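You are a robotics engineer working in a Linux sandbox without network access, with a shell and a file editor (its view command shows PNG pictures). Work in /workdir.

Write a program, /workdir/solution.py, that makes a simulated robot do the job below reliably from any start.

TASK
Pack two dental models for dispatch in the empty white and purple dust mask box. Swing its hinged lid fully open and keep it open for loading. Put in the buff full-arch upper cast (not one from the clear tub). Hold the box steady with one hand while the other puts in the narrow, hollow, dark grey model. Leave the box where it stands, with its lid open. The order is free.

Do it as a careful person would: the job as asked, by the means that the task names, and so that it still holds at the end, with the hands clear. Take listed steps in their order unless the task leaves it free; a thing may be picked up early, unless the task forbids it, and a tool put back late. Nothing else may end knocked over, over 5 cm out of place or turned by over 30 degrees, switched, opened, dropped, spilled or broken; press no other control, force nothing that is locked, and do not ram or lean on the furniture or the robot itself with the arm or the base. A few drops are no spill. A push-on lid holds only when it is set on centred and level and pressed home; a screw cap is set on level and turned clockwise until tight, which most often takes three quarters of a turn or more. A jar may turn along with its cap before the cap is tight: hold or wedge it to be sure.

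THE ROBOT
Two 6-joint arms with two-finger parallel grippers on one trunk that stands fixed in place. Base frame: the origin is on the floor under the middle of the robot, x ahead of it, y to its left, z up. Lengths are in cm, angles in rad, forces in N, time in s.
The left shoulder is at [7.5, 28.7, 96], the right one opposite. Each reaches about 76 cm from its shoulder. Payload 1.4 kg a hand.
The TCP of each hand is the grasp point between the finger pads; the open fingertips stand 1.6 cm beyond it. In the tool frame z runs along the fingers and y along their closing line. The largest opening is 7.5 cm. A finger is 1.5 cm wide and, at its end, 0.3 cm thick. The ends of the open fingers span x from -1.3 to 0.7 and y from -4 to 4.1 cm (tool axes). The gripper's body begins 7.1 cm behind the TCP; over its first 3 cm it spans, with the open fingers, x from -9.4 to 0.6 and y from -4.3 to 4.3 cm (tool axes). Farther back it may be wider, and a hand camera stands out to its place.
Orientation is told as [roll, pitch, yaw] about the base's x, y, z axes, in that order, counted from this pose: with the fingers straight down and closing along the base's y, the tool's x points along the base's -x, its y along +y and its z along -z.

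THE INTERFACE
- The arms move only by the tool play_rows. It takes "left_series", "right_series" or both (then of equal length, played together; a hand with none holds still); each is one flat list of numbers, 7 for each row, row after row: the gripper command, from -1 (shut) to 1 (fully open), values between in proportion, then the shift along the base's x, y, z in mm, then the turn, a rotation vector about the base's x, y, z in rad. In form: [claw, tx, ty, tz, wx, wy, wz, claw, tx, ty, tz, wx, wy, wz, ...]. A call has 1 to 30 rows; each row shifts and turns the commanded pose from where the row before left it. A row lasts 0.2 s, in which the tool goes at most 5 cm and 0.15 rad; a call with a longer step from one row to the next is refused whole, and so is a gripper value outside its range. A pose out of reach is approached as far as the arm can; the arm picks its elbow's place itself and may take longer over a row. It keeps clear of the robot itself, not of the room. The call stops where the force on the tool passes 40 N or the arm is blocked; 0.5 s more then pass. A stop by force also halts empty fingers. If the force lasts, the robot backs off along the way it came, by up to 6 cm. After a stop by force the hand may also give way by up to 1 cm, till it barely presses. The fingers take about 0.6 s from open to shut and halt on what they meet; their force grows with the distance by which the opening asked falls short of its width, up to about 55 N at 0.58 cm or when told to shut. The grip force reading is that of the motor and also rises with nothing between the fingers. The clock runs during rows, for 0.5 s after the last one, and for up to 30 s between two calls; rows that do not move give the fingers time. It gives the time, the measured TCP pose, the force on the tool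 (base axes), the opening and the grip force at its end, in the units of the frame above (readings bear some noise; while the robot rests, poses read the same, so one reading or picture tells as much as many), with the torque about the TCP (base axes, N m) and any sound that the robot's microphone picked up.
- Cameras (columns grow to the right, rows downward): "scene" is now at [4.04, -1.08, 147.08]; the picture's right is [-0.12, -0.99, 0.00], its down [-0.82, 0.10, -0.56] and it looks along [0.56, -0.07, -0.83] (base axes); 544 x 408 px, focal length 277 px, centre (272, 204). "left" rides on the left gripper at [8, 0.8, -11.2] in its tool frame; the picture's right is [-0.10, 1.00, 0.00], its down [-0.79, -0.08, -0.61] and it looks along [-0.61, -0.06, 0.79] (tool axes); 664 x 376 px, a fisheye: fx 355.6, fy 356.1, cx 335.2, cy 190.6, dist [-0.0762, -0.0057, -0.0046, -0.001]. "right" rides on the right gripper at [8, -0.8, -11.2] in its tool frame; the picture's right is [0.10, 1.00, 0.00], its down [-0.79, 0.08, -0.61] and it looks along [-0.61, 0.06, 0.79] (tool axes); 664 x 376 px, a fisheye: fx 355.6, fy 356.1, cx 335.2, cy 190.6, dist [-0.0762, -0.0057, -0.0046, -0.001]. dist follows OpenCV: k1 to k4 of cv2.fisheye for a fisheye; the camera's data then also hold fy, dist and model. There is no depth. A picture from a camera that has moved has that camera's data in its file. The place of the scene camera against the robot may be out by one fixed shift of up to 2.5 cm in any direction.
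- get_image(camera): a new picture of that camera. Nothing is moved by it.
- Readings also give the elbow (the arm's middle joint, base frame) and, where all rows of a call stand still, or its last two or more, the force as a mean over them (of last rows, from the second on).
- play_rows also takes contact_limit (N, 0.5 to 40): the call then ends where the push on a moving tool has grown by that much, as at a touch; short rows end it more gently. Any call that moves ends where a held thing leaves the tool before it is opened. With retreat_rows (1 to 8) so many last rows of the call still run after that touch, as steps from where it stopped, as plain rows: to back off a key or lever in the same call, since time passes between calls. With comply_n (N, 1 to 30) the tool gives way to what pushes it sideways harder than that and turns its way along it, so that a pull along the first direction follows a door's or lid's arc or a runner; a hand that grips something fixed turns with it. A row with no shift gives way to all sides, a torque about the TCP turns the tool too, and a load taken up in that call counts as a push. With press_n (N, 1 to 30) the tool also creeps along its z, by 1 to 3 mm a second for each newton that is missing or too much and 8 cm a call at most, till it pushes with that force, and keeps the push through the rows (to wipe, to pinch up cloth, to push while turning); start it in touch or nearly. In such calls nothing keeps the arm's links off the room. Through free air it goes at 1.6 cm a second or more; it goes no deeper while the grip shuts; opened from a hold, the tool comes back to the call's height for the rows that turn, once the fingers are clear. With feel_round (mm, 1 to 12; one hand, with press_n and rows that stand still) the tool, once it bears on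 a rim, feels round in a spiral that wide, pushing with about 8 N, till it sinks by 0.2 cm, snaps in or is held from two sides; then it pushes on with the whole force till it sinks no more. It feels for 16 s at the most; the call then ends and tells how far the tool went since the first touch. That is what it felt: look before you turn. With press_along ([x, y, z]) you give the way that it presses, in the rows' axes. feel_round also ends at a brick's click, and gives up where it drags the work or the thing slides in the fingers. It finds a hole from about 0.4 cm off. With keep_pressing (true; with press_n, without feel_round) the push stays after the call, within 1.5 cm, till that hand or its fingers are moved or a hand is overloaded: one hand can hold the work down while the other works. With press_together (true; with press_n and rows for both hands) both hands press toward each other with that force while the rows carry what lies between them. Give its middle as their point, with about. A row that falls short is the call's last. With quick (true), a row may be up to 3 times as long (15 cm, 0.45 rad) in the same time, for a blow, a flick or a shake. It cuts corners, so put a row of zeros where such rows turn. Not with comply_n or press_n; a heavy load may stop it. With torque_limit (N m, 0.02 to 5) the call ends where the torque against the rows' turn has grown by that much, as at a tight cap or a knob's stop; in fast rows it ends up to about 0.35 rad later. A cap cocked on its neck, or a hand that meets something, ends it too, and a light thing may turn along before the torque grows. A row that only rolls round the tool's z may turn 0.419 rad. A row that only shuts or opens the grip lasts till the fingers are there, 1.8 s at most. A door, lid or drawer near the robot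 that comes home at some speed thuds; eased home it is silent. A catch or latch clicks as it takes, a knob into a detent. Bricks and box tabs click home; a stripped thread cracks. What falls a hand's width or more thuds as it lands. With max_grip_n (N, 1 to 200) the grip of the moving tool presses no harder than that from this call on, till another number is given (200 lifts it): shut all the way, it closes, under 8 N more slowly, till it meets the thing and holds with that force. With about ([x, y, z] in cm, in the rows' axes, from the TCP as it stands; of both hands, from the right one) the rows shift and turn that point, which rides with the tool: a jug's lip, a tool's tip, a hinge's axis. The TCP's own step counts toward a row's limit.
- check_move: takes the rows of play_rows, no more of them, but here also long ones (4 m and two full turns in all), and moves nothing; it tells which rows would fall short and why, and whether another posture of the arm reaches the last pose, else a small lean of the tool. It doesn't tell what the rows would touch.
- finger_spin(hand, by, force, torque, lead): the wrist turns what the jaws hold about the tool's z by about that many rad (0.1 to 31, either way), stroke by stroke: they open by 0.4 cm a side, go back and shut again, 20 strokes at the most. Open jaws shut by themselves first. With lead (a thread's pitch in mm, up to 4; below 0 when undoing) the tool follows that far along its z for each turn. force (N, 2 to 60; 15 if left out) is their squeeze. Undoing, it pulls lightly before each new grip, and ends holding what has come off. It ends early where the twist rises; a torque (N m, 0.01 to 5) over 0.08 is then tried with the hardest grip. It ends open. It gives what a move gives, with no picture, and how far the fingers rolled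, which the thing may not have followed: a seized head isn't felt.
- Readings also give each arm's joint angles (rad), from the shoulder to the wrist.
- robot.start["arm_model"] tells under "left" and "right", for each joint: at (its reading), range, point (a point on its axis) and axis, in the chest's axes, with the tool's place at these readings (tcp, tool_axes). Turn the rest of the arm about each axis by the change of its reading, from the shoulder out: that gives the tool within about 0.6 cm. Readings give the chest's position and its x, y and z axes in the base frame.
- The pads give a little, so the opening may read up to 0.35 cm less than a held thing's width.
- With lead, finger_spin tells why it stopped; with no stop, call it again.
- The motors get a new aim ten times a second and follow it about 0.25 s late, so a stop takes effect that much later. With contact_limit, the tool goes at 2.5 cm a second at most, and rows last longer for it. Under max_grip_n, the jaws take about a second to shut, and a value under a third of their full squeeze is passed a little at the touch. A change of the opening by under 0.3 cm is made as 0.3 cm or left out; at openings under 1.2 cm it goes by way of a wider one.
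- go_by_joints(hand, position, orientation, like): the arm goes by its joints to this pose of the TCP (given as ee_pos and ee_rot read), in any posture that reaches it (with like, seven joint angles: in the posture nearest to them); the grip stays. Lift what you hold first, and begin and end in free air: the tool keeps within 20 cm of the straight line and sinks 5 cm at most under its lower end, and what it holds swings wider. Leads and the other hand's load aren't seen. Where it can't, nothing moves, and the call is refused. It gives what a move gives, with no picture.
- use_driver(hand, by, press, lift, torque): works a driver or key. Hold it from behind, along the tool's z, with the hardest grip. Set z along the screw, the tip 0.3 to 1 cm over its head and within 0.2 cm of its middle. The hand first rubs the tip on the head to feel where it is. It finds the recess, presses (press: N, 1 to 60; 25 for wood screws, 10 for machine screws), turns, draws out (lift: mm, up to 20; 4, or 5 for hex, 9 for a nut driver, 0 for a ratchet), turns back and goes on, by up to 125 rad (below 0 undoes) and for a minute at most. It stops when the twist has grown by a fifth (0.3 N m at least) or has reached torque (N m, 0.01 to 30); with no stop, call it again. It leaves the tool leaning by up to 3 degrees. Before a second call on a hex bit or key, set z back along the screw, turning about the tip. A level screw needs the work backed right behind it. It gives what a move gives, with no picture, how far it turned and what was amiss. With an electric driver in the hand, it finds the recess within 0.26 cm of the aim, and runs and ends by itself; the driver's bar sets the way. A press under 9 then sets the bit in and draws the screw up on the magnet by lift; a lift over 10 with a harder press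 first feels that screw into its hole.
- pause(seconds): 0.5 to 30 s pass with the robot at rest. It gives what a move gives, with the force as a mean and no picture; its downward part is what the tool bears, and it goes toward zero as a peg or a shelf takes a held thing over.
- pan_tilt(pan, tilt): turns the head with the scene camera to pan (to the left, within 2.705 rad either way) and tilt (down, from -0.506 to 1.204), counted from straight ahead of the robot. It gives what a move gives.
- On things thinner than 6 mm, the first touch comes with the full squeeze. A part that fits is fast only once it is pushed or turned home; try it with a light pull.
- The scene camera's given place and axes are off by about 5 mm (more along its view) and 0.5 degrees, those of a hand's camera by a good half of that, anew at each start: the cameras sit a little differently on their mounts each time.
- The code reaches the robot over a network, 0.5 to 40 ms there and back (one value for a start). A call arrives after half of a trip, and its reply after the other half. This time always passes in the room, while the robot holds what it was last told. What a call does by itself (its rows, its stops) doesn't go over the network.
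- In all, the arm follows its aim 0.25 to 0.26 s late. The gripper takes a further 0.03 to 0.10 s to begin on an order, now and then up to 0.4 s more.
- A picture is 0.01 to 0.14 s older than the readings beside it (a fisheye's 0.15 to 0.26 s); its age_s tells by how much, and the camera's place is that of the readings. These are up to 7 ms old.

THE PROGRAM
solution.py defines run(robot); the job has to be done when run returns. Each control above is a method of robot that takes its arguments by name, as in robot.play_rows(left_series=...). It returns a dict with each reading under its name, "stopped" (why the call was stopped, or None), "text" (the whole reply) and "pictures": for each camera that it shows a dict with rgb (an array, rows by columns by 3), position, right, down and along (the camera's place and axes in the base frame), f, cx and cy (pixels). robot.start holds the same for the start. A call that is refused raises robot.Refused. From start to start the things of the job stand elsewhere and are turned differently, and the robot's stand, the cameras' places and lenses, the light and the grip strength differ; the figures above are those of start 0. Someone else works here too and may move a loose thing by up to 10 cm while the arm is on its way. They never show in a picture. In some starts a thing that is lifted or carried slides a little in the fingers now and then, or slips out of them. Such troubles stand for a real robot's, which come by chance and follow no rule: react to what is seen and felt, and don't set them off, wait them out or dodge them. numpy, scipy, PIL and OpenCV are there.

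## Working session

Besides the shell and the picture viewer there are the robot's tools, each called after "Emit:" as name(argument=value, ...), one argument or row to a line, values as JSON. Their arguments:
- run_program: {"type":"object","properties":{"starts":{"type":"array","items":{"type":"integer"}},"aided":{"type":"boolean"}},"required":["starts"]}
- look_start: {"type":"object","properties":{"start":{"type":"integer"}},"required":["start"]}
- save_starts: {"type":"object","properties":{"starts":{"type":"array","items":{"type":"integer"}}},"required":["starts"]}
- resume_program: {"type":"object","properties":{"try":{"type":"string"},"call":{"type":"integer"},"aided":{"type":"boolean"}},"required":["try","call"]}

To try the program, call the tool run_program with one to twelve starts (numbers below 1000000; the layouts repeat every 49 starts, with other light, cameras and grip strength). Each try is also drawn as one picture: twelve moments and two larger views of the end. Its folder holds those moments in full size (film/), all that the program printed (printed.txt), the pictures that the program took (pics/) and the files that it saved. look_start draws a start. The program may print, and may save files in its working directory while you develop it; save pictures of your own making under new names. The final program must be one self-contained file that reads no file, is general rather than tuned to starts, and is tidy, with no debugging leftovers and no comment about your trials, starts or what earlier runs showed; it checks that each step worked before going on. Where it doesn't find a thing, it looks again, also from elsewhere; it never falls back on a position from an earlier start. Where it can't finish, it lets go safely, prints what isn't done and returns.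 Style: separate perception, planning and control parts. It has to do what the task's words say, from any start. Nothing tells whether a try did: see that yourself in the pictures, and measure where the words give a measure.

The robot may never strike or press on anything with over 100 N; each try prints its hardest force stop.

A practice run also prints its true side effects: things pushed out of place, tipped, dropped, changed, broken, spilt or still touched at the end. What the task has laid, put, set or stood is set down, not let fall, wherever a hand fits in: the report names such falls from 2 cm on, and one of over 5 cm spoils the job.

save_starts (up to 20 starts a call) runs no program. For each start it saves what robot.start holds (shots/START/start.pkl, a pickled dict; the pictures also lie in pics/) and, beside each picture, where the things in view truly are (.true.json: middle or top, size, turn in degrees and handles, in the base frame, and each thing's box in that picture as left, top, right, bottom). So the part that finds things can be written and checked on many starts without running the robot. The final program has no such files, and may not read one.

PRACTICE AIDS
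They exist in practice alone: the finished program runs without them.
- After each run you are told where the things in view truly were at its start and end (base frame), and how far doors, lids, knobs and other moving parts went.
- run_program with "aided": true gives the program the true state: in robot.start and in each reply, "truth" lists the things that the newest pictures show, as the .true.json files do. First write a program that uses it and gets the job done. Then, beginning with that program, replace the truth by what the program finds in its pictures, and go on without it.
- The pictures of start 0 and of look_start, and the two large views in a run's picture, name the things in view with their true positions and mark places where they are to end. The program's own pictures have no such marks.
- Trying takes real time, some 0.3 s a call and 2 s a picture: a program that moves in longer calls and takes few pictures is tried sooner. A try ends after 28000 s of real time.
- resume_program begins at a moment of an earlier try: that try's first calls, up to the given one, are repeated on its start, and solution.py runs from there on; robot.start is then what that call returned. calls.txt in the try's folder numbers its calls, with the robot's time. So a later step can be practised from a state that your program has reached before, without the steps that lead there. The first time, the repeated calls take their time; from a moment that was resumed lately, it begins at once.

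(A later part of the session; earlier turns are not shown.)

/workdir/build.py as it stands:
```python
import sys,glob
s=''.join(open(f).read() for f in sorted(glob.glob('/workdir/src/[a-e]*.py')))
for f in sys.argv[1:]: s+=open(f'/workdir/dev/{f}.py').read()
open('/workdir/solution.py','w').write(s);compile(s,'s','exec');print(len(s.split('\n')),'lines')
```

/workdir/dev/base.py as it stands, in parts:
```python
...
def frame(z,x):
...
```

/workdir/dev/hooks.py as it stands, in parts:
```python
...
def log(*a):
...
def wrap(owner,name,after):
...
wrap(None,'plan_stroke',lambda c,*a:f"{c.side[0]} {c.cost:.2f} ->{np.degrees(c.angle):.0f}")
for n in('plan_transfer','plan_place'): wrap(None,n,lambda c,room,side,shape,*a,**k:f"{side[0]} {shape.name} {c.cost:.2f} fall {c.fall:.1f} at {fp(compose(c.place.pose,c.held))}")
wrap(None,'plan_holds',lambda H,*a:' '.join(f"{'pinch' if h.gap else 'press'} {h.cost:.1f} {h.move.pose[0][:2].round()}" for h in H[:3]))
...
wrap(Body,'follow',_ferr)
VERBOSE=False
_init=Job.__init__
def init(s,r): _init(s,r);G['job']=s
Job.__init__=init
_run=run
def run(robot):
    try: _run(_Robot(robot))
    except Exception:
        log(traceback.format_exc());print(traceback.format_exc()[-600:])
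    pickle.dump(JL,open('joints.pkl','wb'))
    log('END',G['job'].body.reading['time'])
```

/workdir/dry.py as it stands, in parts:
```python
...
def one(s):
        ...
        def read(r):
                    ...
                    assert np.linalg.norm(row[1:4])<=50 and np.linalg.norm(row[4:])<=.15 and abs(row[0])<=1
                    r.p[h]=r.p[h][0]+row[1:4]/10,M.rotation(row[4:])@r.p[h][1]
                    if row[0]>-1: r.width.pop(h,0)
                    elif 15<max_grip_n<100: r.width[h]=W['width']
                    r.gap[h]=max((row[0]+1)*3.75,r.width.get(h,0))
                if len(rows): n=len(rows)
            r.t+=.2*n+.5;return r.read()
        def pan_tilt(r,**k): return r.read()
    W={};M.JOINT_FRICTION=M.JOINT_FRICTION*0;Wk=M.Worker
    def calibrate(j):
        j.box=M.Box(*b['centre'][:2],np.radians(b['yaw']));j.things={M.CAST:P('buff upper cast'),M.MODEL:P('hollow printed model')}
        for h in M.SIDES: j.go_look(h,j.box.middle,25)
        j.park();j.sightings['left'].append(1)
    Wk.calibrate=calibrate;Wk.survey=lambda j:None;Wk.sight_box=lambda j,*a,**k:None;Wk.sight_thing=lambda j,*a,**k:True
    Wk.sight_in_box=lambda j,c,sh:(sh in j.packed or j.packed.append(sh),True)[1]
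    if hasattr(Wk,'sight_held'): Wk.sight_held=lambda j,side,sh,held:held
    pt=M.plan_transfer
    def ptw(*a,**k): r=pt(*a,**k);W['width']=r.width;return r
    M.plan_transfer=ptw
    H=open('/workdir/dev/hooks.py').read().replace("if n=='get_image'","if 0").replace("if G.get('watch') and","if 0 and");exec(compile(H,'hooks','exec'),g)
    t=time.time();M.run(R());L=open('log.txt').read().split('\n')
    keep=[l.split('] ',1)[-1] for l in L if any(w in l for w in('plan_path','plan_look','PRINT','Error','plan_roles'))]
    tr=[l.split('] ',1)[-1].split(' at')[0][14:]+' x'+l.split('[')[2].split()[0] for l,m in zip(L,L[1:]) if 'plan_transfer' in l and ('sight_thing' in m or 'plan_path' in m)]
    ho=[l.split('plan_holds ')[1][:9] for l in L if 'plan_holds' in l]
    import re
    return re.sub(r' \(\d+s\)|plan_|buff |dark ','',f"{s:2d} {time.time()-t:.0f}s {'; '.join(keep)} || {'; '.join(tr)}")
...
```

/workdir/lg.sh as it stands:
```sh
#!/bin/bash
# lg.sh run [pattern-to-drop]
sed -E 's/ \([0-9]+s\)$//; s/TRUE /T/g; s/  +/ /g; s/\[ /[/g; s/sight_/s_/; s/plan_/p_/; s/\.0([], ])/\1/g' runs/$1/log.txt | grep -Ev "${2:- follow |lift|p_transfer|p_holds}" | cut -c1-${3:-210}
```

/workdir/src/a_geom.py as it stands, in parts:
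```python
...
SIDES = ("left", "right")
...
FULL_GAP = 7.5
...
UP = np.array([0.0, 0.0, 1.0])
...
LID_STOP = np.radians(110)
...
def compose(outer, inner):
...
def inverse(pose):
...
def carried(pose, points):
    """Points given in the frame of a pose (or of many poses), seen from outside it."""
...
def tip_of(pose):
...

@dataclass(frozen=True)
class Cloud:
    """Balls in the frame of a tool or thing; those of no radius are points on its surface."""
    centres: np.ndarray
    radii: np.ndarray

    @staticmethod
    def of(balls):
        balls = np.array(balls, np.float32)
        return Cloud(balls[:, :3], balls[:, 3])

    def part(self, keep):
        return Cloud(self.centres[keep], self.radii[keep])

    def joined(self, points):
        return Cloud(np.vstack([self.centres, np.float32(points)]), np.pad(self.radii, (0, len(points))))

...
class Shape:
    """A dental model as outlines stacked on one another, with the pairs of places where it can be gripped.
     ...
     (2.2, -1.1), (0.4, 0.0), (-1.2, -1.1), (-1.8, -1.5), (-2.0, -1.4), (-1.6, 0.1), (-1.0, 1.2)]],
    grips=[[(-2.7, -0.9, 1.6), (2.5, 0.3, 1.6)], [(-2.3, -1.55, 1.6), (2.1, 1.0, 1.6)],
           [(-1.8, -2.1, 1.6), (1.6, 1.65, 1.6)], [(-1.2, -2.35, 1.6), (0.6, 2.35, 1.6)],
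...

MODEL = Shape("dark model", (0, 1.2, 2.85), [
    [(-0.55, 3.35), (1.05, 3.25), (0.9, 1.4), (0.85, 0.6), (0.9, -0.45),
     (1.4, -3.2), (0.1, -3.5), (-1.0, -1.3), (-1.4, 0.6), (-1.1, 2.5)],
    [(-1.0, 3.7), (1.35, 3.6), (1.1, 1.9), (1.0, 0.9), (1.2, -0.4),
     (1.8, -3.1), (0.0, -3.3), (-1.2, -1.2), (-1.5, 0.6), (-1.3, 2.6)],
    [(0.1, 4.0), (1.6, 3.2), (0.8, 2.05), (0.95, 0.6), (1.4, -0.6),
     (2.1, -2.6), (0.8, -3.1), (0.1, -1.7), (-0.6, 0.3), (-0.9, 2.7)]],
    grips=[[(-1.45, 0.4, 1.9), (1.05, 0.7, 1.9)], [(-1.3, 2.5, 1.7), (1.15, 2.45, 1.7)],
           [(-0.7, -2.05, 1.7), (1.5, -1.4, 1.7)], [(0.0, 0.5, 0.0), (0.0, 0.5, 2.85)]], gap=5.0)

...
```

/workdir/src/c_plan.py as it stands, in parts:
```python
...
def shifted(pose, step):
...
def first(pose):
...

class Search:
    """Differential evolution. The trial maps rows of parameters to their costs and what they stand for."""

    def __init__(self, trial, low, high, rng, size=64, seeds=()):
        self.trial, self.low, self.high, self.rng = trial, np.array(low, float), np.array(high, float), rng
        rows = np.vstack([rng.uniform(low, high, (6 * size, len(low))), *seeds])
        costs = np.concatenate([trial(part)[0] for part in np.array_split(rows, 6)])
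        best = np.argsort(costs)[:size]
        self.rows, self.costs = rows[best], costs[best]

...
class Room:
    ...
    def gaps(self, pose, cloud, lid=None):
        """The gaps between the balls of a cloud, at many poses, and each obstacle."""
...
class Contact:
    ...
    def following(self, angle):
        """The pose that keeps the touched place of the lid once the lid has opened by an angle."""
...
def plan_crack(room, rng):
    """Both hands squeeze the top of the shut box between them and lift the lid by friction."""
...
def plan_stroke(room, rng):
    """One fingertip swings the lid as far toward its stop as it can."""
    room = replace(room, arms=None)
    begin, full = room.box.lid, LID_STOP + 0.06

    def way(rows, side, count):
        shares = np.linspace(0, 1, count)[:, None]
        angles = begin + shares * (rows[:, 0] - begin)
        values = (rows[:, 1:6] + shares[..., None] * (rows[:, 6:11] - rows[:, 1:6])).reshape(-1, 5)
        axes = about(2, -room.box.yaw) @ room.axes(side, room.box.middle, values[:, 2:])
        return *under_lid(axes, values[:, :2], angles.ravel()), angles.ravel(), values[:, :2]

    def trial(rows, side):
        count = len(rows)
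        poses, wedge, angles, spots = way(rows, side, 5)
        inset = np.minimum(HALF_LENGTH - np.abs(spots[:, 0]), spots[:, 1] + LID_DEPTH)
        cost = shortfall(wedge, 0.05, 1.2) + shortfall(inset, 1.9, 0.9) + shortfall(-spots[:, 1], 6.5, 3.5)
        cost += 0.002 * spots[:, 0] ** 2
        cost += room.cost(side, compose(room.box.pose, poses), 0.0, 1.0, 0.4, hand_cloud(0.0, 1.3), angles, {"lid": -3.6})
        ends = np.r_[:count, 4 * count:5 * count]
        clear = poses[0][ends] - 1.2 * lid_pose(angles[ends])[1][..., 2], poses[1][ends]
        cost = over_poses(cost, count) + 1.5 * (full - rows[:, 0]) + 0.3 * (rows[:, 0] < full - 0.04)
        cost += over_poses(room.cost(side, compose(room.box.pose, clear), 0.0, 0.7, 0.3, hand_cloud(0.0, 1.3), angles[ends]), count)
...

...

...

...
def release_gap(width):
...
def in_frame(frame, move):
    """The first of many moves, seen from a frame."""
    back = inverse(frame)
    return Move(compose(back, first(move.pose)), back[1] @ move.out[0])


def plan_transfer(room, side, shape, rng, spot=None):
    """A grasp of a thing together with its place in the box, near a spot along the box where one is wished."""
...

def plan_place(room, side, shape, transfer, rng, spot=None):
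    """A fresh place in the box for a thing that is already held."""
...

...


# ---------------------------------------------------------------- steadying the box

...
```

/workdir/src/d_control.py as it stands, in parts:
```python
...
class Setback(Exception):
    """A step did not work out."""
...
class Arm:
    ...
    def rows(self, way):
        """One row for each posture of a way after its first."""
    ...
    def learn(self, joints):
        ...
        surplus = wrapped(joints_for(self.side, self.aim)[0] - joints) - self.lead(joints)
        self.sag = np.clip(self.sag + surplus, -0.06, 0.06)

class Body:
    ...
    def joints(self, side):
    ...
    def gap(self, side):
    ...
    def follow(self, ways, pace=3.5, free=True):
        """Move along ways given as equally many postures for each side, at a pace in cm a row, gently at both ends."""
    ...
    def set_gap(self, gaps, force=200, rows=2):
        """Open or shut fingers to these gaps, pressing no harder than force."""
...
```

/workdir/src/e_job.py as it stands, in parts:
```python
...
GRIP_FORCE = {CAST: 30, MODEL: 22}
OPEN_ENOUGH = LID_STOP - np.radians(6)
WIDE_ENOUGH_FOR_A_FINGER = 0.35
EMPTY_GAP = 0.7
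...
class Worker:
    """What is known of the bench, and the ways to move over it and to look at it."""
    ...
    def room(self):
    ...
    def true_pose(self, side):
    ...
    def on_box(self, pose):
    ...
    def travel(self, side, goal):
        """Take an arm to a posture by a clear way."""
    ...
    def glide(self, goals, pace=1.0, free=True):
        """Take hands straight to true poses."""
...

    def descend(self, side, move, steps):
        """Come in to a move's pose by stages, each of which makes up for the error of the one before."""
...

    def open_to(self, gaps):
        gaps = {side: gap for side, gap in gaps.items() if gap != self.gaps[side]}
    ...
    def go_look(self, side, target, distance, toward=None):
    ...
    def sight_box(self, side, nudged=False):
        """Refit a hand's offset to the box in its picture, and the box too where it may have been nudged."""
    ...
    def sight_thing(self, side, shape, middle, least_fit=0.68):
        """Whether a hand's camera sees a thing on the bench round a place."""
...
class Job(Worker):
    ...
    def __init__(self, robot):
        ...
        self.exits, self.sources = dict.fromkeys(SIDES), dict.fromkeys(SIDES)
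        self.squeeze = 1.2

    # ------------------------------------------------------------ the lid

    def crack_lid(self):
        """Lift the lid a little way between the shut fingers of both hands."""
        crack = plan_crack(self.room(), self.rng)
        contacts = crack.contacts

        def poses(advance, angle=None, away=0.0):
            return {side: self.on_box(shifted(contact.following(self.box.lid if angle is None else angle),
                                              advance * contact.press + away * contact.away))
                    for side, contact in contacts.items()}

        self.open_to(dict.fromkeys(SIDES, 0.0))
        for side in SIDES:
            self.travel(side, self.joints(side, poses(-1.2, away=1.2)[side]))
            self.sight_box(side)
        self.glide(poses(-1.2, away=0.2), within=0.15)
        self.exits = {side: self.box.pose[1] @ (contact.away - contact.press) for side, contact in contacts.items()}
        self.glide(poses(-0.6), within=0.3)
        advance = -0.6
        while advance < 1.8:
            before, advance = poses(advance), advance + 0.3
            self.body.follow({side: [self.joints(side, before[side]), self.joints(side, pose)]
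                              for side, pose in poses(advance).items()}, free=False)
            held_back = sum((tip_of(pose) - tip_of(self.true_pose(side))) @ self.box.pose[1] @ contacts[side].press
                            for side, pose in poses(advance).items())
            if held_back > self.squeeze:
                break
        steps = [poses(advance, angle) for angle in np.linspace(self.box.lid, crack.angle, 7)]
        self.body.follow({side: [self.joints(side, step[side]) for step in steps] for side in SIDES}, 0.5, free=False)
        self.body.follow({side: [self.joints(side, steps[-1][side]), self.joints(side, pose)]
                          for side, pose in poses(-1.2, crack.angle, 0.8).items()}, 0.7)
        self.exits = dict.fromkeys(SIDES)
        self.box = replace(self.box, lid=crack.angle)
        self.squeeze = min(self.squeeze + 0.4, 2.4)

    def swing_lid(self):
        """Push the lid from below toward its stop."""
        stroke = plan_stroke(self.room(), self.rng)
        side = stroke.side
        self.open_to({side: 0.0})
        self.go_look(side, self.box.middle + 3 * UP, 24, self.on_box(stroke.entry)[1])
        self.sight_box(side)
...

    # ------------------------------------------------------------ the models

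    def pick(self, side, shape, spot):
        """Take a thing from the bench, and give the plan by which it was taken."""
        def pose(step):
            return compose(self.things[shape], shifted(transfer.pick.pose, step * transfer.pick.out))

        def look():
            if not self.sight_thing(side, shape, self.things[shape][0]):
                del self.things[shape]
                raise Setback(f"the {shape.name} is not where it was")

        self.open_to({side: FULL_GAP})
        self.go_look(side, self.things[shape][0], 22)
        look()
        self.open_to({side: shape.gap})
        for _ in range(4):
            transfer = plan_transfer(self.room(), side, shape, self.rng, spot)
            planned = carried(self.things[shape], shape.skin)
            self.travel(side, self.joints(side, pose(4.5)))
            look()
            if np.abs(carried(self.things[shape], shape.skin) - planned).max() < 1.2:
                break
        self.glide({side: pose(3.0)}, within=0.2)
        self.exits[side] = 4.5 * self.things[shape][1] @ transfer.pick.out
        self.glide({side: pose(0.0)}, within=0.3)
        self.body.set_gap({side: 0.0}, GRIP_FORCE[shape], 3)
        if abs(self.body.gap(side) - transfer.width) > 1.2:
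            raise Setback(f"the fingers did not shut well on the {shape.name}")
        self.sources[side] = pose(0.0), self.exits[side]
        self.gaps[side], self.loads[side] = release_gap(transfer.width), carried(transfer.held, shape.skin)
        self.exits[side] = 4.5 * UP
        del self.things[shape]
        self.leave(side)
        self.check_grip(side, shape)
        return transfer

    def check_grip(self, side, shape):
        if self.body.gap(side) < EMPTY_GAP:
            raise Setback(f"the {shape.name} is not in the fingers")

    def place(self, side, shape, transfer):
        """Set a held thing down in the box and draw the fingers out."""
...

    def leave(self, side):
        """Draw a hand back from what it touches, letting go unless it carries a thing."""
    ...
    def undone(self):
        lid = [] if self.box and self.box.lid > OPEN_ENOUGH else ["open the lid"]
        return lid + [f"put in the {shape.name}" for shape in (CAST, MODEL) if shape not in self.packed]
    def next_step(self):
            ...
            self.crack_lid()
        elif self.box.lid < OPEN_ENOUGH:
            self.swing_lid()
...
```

```bash
cd /workdir && python - <<'E'
p='src/d_control.py';s=open(p).read()
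s=s.replace("np.clip(self.sag + surplus, -0.06, 0.06)","np.clip(self.sag + surplus, -0.03, 0.03)")
open(p,'w').write(s)

p='src/c_plan.py';s=open(p).read()
old=s[s.index('@dataclass(frozen=True)\nclass Move:'):s.index('@dataclass(frozen=True)\nclass Transfer:')]
s=s.replace(old,'')
s=s.replace('''class Search:
''','''@dataclass(frozen=True)
class Move:
    """A pose at which the fingers do their work, and the straight way out from it."""
    pose: tuple
    out: np.ndarray

    def at(self, step):
        return shifted(self.pose, step * self.out)

    def on(self, frame):
        """The same move seen from outside the frame that it is given in."""
        return Move(compose(frame, self.pose), frame[1] @ self.out)


class Search:
''')
s=s.replace('''    back = inverse(frame)
    return Move(compose(back, first(move.pose)), back[1] @ move.out[0])
''','''    return Move(first(move.pose), move.out[0]).on(inverse(frame))
''')
s=s.replace("begin, full = room.box.lid, LID_STOP + 0.06","begin, full = room.box.lid, LID_STOP + 0.12")
s=s.replace("0.3 * (rows[:, 0] < full - 0.04)","0.3 * (rows[:, 0] < full - 0.08)")
old=s[s.index('def plan_place('):s.index('# ---------------------------------------------------------------- steadying')]
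s=s.replace(old,'')
open(p,'w').write(s)

p='src/a_geom.py';s=open(p).read()
old=s[s.index('    grips=[[(-2.7, -0.9, 1.6)'):s.index('MODEL = Shape(')]
s=s.replace(old,'''    grips=[[(-2.7, -0.9, 1.3), (2.5, 0.3, 1.3)], [(-2.3, -1.55, 1.3), (2.1, 1.0, 1.3)],
           [(-1.8, -2.1, 1.3), (1.6, 1.65, 1.3)], [(0.0, 0.6, 0.0), (0.0, 0.6, 2.7)]], gap=FULL_GAP)

''')
s=s.replace('''[[(-1.45, 0.4, 1.9), (1.05, 0.7, 1.9)], [(-1.3, 2.5, 1.7), (1.15, 2.45, 1.7)],
           [(-0.7, -2.05, 1.7), (1.5, -1.4, 1.7)]''','''[[(-1.45, 0.4, 1.5), (1.05, 0.7, 1.5)], [(-1.3, 2.5, 1.5), (1.15, 2.45, 1.5)],
           [(-0.7, -2.05, 1.5), (1.5, -1.4, 1.5)]''')
open(p,'w').write(s)

p='src/e_job.py';s=open(p).read()
old=s[s.index('    def descend(self'):s.index('    def open_to(')]
s=s.replace(old,'''    def held_back(self, side, move, step):
        return (tip_of(self.true_pose(side)) - tip_of(move.at(step))) @ move.out

    def descend(self, side, move, steps):
        """Come in along a move by stages, each of which makes up for the error of the one before."""
        for step in steps:
            self.glide({side: move.at(step)})
            if step < steps[0] and self.held_back(side, move, step) > (0.9 if step >= 1 else 1.4):
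                raise Setback(f"something is in the way of the {side} hand")

    def bear_on(self, moves, firmness):
        """Creep in along moves until the hands are held back by so many cm in all; give the step they were sent to."""
        for step in np.arange(0.3, -1.9, -0.3):
            self.body.follow({side: [self.joints(side, move.at(step + 0.3)), self.joints(side, move.at(step))]
                              for side, move in moves.items()}, free=False)
            if sum(self.held_back(side, move, step) for side, move in moves.items()) > firmness:
                break
        return step

''')
old=s[s.index('    def crack_lid(self'):s.index('    # ------------------------------------------------------------ the models')]
s=s.replace(old,'''    def crack_lid(self):
        """Lift the lid a little way between the shut fingers of both hands."""
        crack = plan_crack(self.room(), self.rng)

        def moves(angle, away=0.0):
            return {side: Move(shifted(contact.following(angle), away * contact.away), -contact.press).on(self.box.pose)
                    for side, contact in crack.contacts.items()}

        def poses(step, angle, away=0.0):
            return {side: move.at(step) for side, move in moves(angle, away).items()}

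        self.open_to(dict.fromkeys(SIDES, 0.0))
        for side in SIDES:
            self.travel(side, self.joints(side, poses(1.4, self.box.lid, 1.2)[side]))
            self.sight_box(side)
        self.exits = {side: self.box.pose[1] @ (contact.away - contact.press) for side, contact in crack.contacts.items()}
        for step, away in ((1.4, 0.4), (1.1, 0.1), (0.6, 0.0)):
            self.glide(poses(step, self.box.lid, away))
        step = self.bear_on(moves(self.box.lid), self.squeeze)
        self.squeeze = min(self.squeeze + 0.4, 2.4)
        lift = [poses(step, angle) for angle in np.linspace(self.box.lid, crack.angle, 7)]
        self.body.follow({side: [self.joints(side, stage[side]) for stage in lift] for side in SIDES}, 0.5, free=False)
        self.body.follow({side: [self.joints(side, lift[-1][side]), self.joints(side, pose)]
                          for side, pose in poses(1.2, crack.angle, 0.8).items()}, 0.7)
        self.exits = dict.fromkeys(SIDES)
        self.box = replace(self.box, lid=crack.angle)

    def swing_lid(self):
        """Push the lid from below toward its stop."""
        stroke = plan_stroke(self.room(), self.rng)
        side = stroke.side
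        self.open_to({side: 0.0})
        self.go_look(side, self.box.middle + 3 * UP, 24, self.on_box(stroke.entry)[1])
        self.sight_box(side)
        self.travel(side, self.joints(side, self.on_box(stroke.entry)))
        way = [self.joints(side, self.on_box(pose)) for pose in stroke.poses]
        for part in (way[:1], way[1:-2], way[-2:], [self.joints(side, self.on_box(stroke.leave))]):
            self.body.follow({side: [self.body.joints(side), *part]}, 0.8)
        self.box = replace(self.box, lid=min(stroke.angle, LID_STOP))
        if stroke.angle > LID_STOP:
            self.open_enough = max(self.open_enough - np.radians(1.5), LID_STOP - np.radians(7))

''')
old=s[s.index('    def pick(self'):s.index('    def leave(self')]
s=s.replace(old,'''    def pick(self, side, shape, spot):
        """Take a thing from the bench, and give the plan by which it was taken."""
        def look():
            if not self.sight_thing(side, shape, self.things[shape][0]):
                del self.things[shape]
                raise Setback(f"the {shape.name} is not where it was")

        self.open_to({side: FULL_GAP})
        self.go_look(side, self.things[shape][0], 22)
        look()
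        self.open_to({side: shape.gap})
        for _ in range(4):
            transfer = plan_transfer(self.room(), side, shape, self.rng, spot)
            planned = carried(self.things[shape], shape.skin)
            self.travel(side, self.joints(side, transfer.pick.on(self.things[shape]).at(4.8)))
            look()
            if np.abs(carried(self.things[shape], shape.skin) - planned).max() < 1.2:
                break
        move = self.sources[side] = transfer.pick.on(self.things[shape])
        self.exits[side] = 4.5 * move.out
        self.descend(side, move, (3.8, 2.7, 1.4, 0.5, 0.0))
        self.body.set_gap({side: 0.0}, GRIP_FORCE[shape], 3)
        if abs(self.body.gap(side) - transfer.width) > 1.2:
            raise Setback(f"the fingers did not shut well on the {shape.name}")
        self.gaps[side], self.loads[side] = release_gap(transfer.width), carried(transfer.held, shape.skin)
        self.exits[side] = 4.5 * UP
        del self.things[shape]
        self.leave(side)
        self.check_grip(side, shape)
        return transfer

    def check_grip(self, side, shape):
        if self.body.gap(side) < EMPTY_GAP:
            raise Setback(f"the {shape.name} is not in the fingers")

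    def place(self, side, shape, transfer):
        """Set a held thing down in the box and draw the fingers out."""
        self.travel(side, self.joints(side, transfer.place.on(self.box.pose).at(8.0)))
        self.check_grip(side, shape)
        self.sight_box(side, nudged=shape is MODEL)
        move = transfer.place.on(self.box.pose)
        self.exits[side] = 8.0 * move.out
        self.descend(side, move, (7.0, 5.8, 4.2, 2.6, 1.1, 0.0))
        self.check_grip(side, shape)
        self.loads[side] = None
        self.leave(side)
        position, axes = compose(move.pose, transfer.held)
        self.things[shape] = position - UP * transfer.fall, axes

    def put_back(self, side):
        """Set a held thing down where it was taken from."""
        move = self.sources[side]
        self.travel(side, self.joints(side, shifted(move.pose, 4.5 * UP)))
        for height in (2.0, 0.2):
            self.glide({side: shifted(move.pose, height * UP)})
        self.loads[side], self.exits[side] = None, 4.5 * move.out
        self.leave(side)

    def steady(self, side, hold):
        """Pinch a wall of the box, or press on its rim."""
        self.open_to({side: hold.gap})
        self.travel(side, self.joints(side, hold.move.on(self.box.pose).at(4.5)))
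        self.sight_box(side)
        move = hold.move.on(self.box.pose)
        self.exits[side] = 4.0 * move.out
        if hold.gap:
            self.descend(side, move, (3.6, 2.5, 1.1, 0.0))
            self.body.set_gap({side: 0.0}, 6, 3)
            self.glide({side: shifted(move.pose, -0.5 * UP)}, free=False)
        else:
            self.descend(side, move, (3.0, 1.6, 0.6))
            self.bear_on({side: move}, 0.6)

''')
s=s.replace("OPEN_ENOUGH = LID_STOP - np.radians(6)\n","")
s=s.replace("self.box.lid > OPEN_ENOUGH","self.box.lid > self.open_enough").replace("self.box.lid < OPEN_ENOUGH","self.box.lid <= self.open_enough")
s=s.replace("        self.squeeze = 1.2\n","        self.squeeze = 1.2\n        self.open_enough = LID_STOP - np.radians(1.5)\n")
open(p,'w').write(s)
p='dev/hooks.py';s=open(p).read()
s=s.replace("for n in('plan_transfer','plan_place'):","for n in('plan_transfer',):")
s=s.replace("VERBOSE=False\n","""VERBOSE=False
_de=Worker.descend
def de(s,side,move,steps):
    E=[];g=Worker.glide
    def gl(j,goals,*a,**k): g(j,goals,*a,**k);E.append(tip_of(j.true_pose(side))-tip_of(goals[side]))
    Worker.glide=gl
    try: _de(s,side,move,steps)
    finally: Worker.glide=g;log('descend',side[0],' '.join(str(e.round(1)) for e in E))
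Worker.descend=de
wrap(Worker,'bear_on',lambda r,j,m,f:f"{r:.1f} "+' '.join(f"{h[0]} {tip_of(j.true_pose(h))-tip_of(v.at(r))}" for h,v in m.items()))
""")
open(p,'w').write(s)
p='dry.py';s=open(p).read()
s=s.replace("M.JOINT_FRICTION=M.JOINT_FRICTION*0;","M.JOINT_FRICTION=M.JOINT_FRICTION*0;M.FRICTION_PER_CM_OF_REACH=M.JOINT_FRICTION;")
open(p,'w').write(s)
E
export OMP_NUM_THREADS=1 OPENBLAS_NUM_THREADS=1; time python dry.py 22 12
```

```text
22 94s roles model l 4.2 press 1.5; roles cast l 2.2 ; roles model l 4.1 press 2.1 || l cast 2.29 fall 2.0 x0.6; l model 1.21 fall 2.1 x-4.6
12 91s roles model r 7.3 press 2.9; roles cast r 2.8 ; roles model r 7.3 press 2.9; path l cost 1.0 || r cast 2.96 fall 3.0 x-2.8; r model 2.71 fall 2.8 x3.6
real	1m34.717s
user	2m58.397s
sys	0m4.561s
```

```bash
cd /workdir && python build.py hooks
```

```text
2192 lines
```

Emit:
run_program(
  starts=[22,0,2,8],
  aided=true,
)

```text
start 22: the program ran to its end; ended at 515 s after 169 calls; force stops 0; side effects: none; picture: runs/016_start22/film.png
truly, at the start (base frame, cm): dust mask box lid middle [64.1, 7.5, 80.9], turned to -0.0 degrees (shut 0.0, open 110.0); buff upper cast middle [50.0, -11.7, 75.4], turned 122.0 degrees; dust mask box middle [64.1, 7.5, 77.4], turned 160.0 degrees; hollow printed model middle [48.5, 27.4, 75.4], turned 176.0 degrees; small base former middle [59.2, 33.7, 75.6], turned -90.0 degrees; white cast scrap middle [64.2, 40.6, 76.7], turned -66.0 degrees
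truly, at the end (base frame, cm): dust mask box lid middle [62.8, 0.9, 85.1], turned to 110.0 degrees (shut 0.0, open 110.0); buff upper cast middle [65.2, 5.5, 75.8], turned 81.0 degrees; dust mask box middle [64.3, 7.0, 77.4], turned 166.0 degrees; hollow printed model middle [69.0, 5.1, 76.7], turned -99.0 degrees
truly, parts that move: dust mask box lid turns from 0 (shut) to 110 (open) degrees: -0 at the start, -0 to 110 on the way, 110 at the end; collet ring turns from 0 (shut) to 60 (open) degrees: 0 at the start, 0 to 0 on the way, 0 at the end
Setback: the fingers did not shut well on the buff cast
Setback: a move was stopped: stopped in row 4 (left hand): the held thing left the tool; the commanded pose is now the measured one

start 0: the program ran to its end; ended at 438 s after 162 calls; force stops 0; side effects: none; picture: runs/016_start0/film.png
truly, at the start (base frame, cm): dust mask box lid middle [63.0, -5.0, 80.9], turned to -0.0 degrees (shut 0.0, open 110.0); buff upper cast middle [55.6, -20.5, 75.4], turned 138.0 degrees; dust mask box middle [63.0, -5.0, 77.4], turned 156.0 degrees; hollow printed model middle [64.1, 18.3, 75.4], turned 158.0 degrees
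truly, at the end (base frame, cm): dust mask box lid middle [60.6, -11.5, 85.1], turned to 110.0 degrees (shut 0.0, open 110.0); buff upper cast middle [55.6, -20.5, 75.4], turned 138.0 degrees; dust mask box middle [62.9, -5.6, 77.4], turned 159.0 degrees; hollow printed model middle [64.1, 18.3, 75.4], turned 158.0 degrees
truly, parts that move: dust mask box lid turns from 0 (shut) to 110 (open) degrees: -0 at the start, -0 to 110 on the way, 110 at the end; collet ring turns from 0 (shut) to 60 (open) degrees: 0 at the start, 0 to 0 on the way, 0 at the end
Not done: open the lid
Not done: put in the buff cast
Not done: put in the dark model

start 2: the program ran to its end; ended at 217 s after 47 calls; force stops 0; side effects: none; picture: runs/016_start2/film.png
truly, at the start (base frame, cm): dust mask box lid middle [69.5, 4.8, 80.9], turned to -0.0 degrees (shut 0.0, open 110.0); buff upper cast middle [49.8, -21.4, 75.4], turned -114.0 degrees; dust mask box middle [69.5, 4.8, 77.4], turned -49.0 degrees; hollow printed model middle [54.4, 6.0, 75.4], turned -166.0 degrees; handpiece middle [53.4, 59.8, 75.3], turned 53.0 degrees; collet ring middle [53.8, 59.4, 75.3], turned to 0.0 degrees (shut 0.0, open 60.0); small base former middle [59.2, 33.7, 75.6], turned -90.0 degrees
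truly, at the end (base frame, cm): dust mask box lid middle [69.5, 4.8, 80.9], turned to -0.0 degrees (shut 0.0, open 110.0); buff upper cast middle [49.8, -21.4, 75.4], turned -114.0 degrees; dust mask box middle [69.5, 4.8, 77.4], turned -49.0 degrees; hollow printed model middle [54.4, 6.0, 75.4], turned -166.0 degrees
truly, parts that move: dust mask box lid turns from 0 (shut) to 110 (open) degrees: -0 at the start, -0 to -0 on the way, -0 at the end; collet ring turns from 0 (shut) to 60 (open) degrees: 0 at the start, 0 to 0 on the way, 0 at the end
Setback: the cameras do not agree on the box
Setback: the cameras do not agree on the box
Setback: no clear way for the left arm
Setback: no clear way for the left arm
Setback: no clear way for the left arm
Setback: no clear way for the left arm
Setback: no clear way for the left arm
Setback: no clear way for the left arm
Setback: no clear way for the left arm
Setback: no clear way for the left arm
Setback: no clear way for the left arm
Setback: no clear way for the left arm
Setback: no clear way for the left arm
Setback: no clear way for the left arm
Not done: open the lid
Not done: put in the buff cast
Not done: put in the dark model

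start 8: the program ran to its end; ended at 654 s after 251 calls; force stops 0; side effects: none; picture: runs/016_start8/film.png
truly, at the start (base frame, cm): dust mask box lid middle [50.7, 1.8, 80.9], turned to -0.0 degrees (shut 0.0, open 110.0); buff upper cast middle [51.9, -26.5, 75.4], turned -104.0 degrees; dust mask box middle [50.7, 1.8, 77.4], turned 53.0 degrees; hollow printed model middle [35.1, 18.4, 75.4], turned 166.0 degrees; small base former middle [49.2, 28.8, 75.6], turned -90.0 degrees; white cast scrap middle [54.2, 35.6, 76.7], turned -66.0 degrees; yellow cast scrap middle [57.7, 34.6, 77.4], turned -121.0 degrees; yellow upper cast middle [58.5, 33.3, 75.7], turned 33.0 degrees; blue impression tray middle [60.1, 37.2, 78.2], turned 139.0 degrees; yellow cast scrap middle [57.2, 39.4, 77.2], turned -146.0 degrees; yellow cast scrap middle [59.1, 39.5, 78.4], turned -157.0 degrees; clear tub middle [60.3, 36.6, 77.4], turned -147.0 degrees
truly, at the end (base frame, cm): dust mask box lid middle [43.6, 6.1, 85.1], turned to 110.0 degrees (shut 0.0, open 110.0); buff upper cast middle [47.8, 0.3, 75.8], turned -112.0 degrees; dust mask box middle [49.6, 4.1, 77.4], turned 71.0 degrees; hollow printed model middle [35.1, 18.4, 75.4], turned 166.0 degrees; small base former middle [49.2, 28.8, 75.6], turned -90.0 degrees; white cast scrap middle [54.2, 35.6, 76.7], turned -66.0 degrees; yellow cast scrap middle [59.5, 32.4, 77.8], turned -130.0 degrees; yellow cast scrap middle [57.7, 34.6, 77.4], turned -121.0 degrees; yellow upper cast middle [58.5, 33.3, 75.7], turned 33.0 degrees; buff cast scrap middle [57.3, 36.7, 76.5], turned -144.0 degrees; green putty bite block middle [56.7, 38.2, 75.4], turned -147.0 degrees; blue impression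 tray middle [60.1, 37.2, 78.2], turned 139.0 degrees; yellow cast scrap middle [57.2, 39.4, 77.2], turned -146.0 degrees; clear tub middle [60.3, 36.6, 77.4], turned -147.0 degrees; yellow cast scrap middle [59.1, 39.5, 78.4], turned -157.0 degrees; microfibre cloth middle [50.2, -52.2, 74.3], its own corners [[37.8, -41.4, 74.3], [39.3, -63.8, 74.4], [61.9, -62.5, 74.3], [60.4, -40.1, 74.4]], 100% lying open
truly, parts that move: dust mask box lid turns from 0 (shut) to 110 (open) degrees: -0 at the start, -0 to 110 on the way, 110 at the end; collet ring turns from 0 (shut) to 60 (open) degrees: 0 at the start, 0 to 0 on the way, 0 at the end
Setback: a move was stopped: stopped in row 2 (right hand): the held thing left the tool; the commanded pose is now the measured one
Setback: the dark model is not where it was
Setback: the dark model is not where it was
Setback: the dark model is not where it was
Setback: the dark model is not where it was
Setback: the dark model is not where it was
Setback: something is in the way of the left hand
Setback: the dark model is not where it was
Setback: the dark model is not where it was
```

```bash
cd /workdir; ./lg.sh 016_start0 " follow |lift|p_holds|p_transfer" 170 | head -24; echo; ./lg.sh 016_start2 " follow |lift|p_holds|p_transfer" 200 | head -10
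```

```text
[6] p_path r cost 3.1
[8] p_path r cost 3.1
[12] calibrate box 63.3 -4.2 157 lid 0 T[63, -5] 156 t0 lid -0 L[-0.2 -0.14 1.12][0.6 -2.6 -0.6] R[0.64 0.62 -0.97][-1. 0.6 -0.5] H[-0.09 -0.4 -0.2 ] <337 1.01 d0.01 l-0>
[12] p_crack 0.00 ang 41 [5.1 -4.6] b16 [4.9 4.6] b14
[15] s_box #5 l box 63.3 -4.2 157 lid 1 T[63, -5] 156 t0 lid -0 [0.33 0.52 0.68][0.2 -4.4 -1.5] <160 0.88 d0.10 l1>
[17] s_box #6 r box 63.3 -4.2 157 lid 1 T[63, -5] 156 t0 lid -0 [0.61 0.44 -0.61][-1.2 1.3 -0.9] <107 0.79 d0.13 l1>
[26] bear_on -1.2 l [0.45 0.62 0.02] r [0.04 -0.63 0.03]
[32] survey #7 box 63.6 -4.3 156 lid 44 T[63.2, -5.2] 156 t0 lid 40.4 <280 0.95 d0.13 l42> <280 0.95 d0.13 l40> b[56. -19.9 75.3] 144 up1 d[64.7 19.4 75.3] 159 up1 | T[55
[32] p_stroke l 0.00 ->117
[34] s_box #8 l box 63.6 -4.3 156 lid 41 T[63.2, -5.2] 156 t0 lid 40.4 [-0.3 0.74 1.09][0.7 -4.5 -1.1] <158 0.83 d0.16 l41>
[41] survey #9 box 63.5 -4.3 156 lid 102 T[63.2, -5.2] 156 t0 lid 110 <221 0.87 d0.13 l102> <203 0.90 d0.13 l110> b[55.9 -20. 75.3] 147 up1 d[64.6 19.2 75.3] 156 up1 | T[
[41] p_stroke l 0.00 ->117
[44] s_box #10 l box 63.5 -4.3 156 lid 104 T[63.2, -5.2] 156 t0 lid 110 [0.04 0.4 1.49][-0.1 -3.8 -1.7] <197 0.88 d0.12 l104>
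[52] survey #11 box 63.5 -4.4 156 lid 102 T[63.2, -5.2] 156 t0 lid 110 <222 0.87 d0.13 l102> <202 0.90 d0.13 l110> b[55.8 -19.8 75.3] 149 up1 d[64.6 19.2 75.3] 160 up1 | 
[52] p_stroke l 0.00 ->117
[55] s_box #12 l box 63.5 -4.4 156 lid 104 T[63.2, -5.2] 156 t0 lid 110 [-0.02 0.72 1.31][-1.5 -3.9 -1.4] <127 0.76 d0.15 l104>
[63] survey #13 box 63.5 -4.4 156 lid 102 T[63.2, -5.2] 157 t0 lid 110 <219 0.86 d0.13 l102> <200 0.89 d0.13 l110> b[55.7 -19.9 75.3] 141 up1 d[64.7 19.2 75.3] 154 up1 | 
[63] p_stroke l 0.00 ->117
[65] s_box #14 l box 63.5 -4.4 156 lid 103 T[63.2, -5.2] 157 t0 lid 110 [-0.15 0.73 1.02][0.6 -4.2 -1. ] <124 0.73 d0.16 l103>
[73] survey #15 box 63.5 -4.4 156 lid 102 T[63.2, -5.2] 157 t0 lid 110 <218 0.86 d0.13 l102> <200 0.90 d0.13 l110> b[56.1 -20. 75.3] 148 up1 d[64.7 19.4 75.3] 158 up1 | T
[73] p_stroke l 0.00 ->117
[75] s_box #16 l box 63.5 -4.4 156 lid 103 T[63.2, -5.2] 157 t0 lid 110 [-0.22 0.73 1.06][0.4 -4.4 -1. ] <140 0.78 d0.15 l103>
[83] survey #17 box 63.5 -4.4 156 lid 102 T[63.2, -5.3] 157 t0 lid 110 <217 0.85 d0.13 l102> <200 0.90 d0.13 l110> b[55.9 -20. 75.3] 147 up1 d[64.7 19.2 75.3] 154 up1 | T
[83] p_stroke l 0.00 ->117

[12] PRINT Setback: the cameras do not agree on the box <351 1.00 d0.12 l-0> <350 1.00 d0.12 l-0> T[69.5, 4.8] -49 t0 lid -0.0
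[23] PRINT Setback: the cameras do not agree on the box <349 0.99 d0.12 l-0> <348 0.99 d0.12 l-0> T[69.5, 4.8] -49 t0 lid -0.0
[34] calibrate box 69.9 4 -51 lid 0 T[69.5, 4.8] -49 t0 lid -0 L[0.3 0.06 -0.81][1.9 -0.5 1.3] R[-0.29 -0.96 -0.13][1.8 1. -3.1] H[-0.15 0.49 -0.9 ] <352 1.00 d0.12 l-0> <351 1.00 d0.12 l-0> b[49.6 -2
[34] p_crack 0.22 ang 28 [-6.7 4.6] b19 [-4.1 -4.6] b14
[35] p_path l cost 17.3
[35] PRINT Setback: no clear way for the left arm T[69.5, 4.8] -49 t0 lid -0.0
[36] survey #13 box 69.9 4.1 -50 lid 0 T[69.5, 4.8] -49 t0 lid -0 <350 1.00 d0.12 l-0> <342 0.99 d0.13 l1> b[49.7 -21.9 75.3] -120 up1 d[54.4 5.5 75.3] -163 up1 | T[49.8, -21.4, 75.4] -114 t0 T[54.4, 
[36] p_crack 0.12 ang 31 [-7.5 4.6] b12 [-5.4 -4.6] b14
[36] p_path l cost 17.3
[36] PRINT Setback: no clear way for the left arm T[69.5, 4.8] -49 t0 lid -0.0
```

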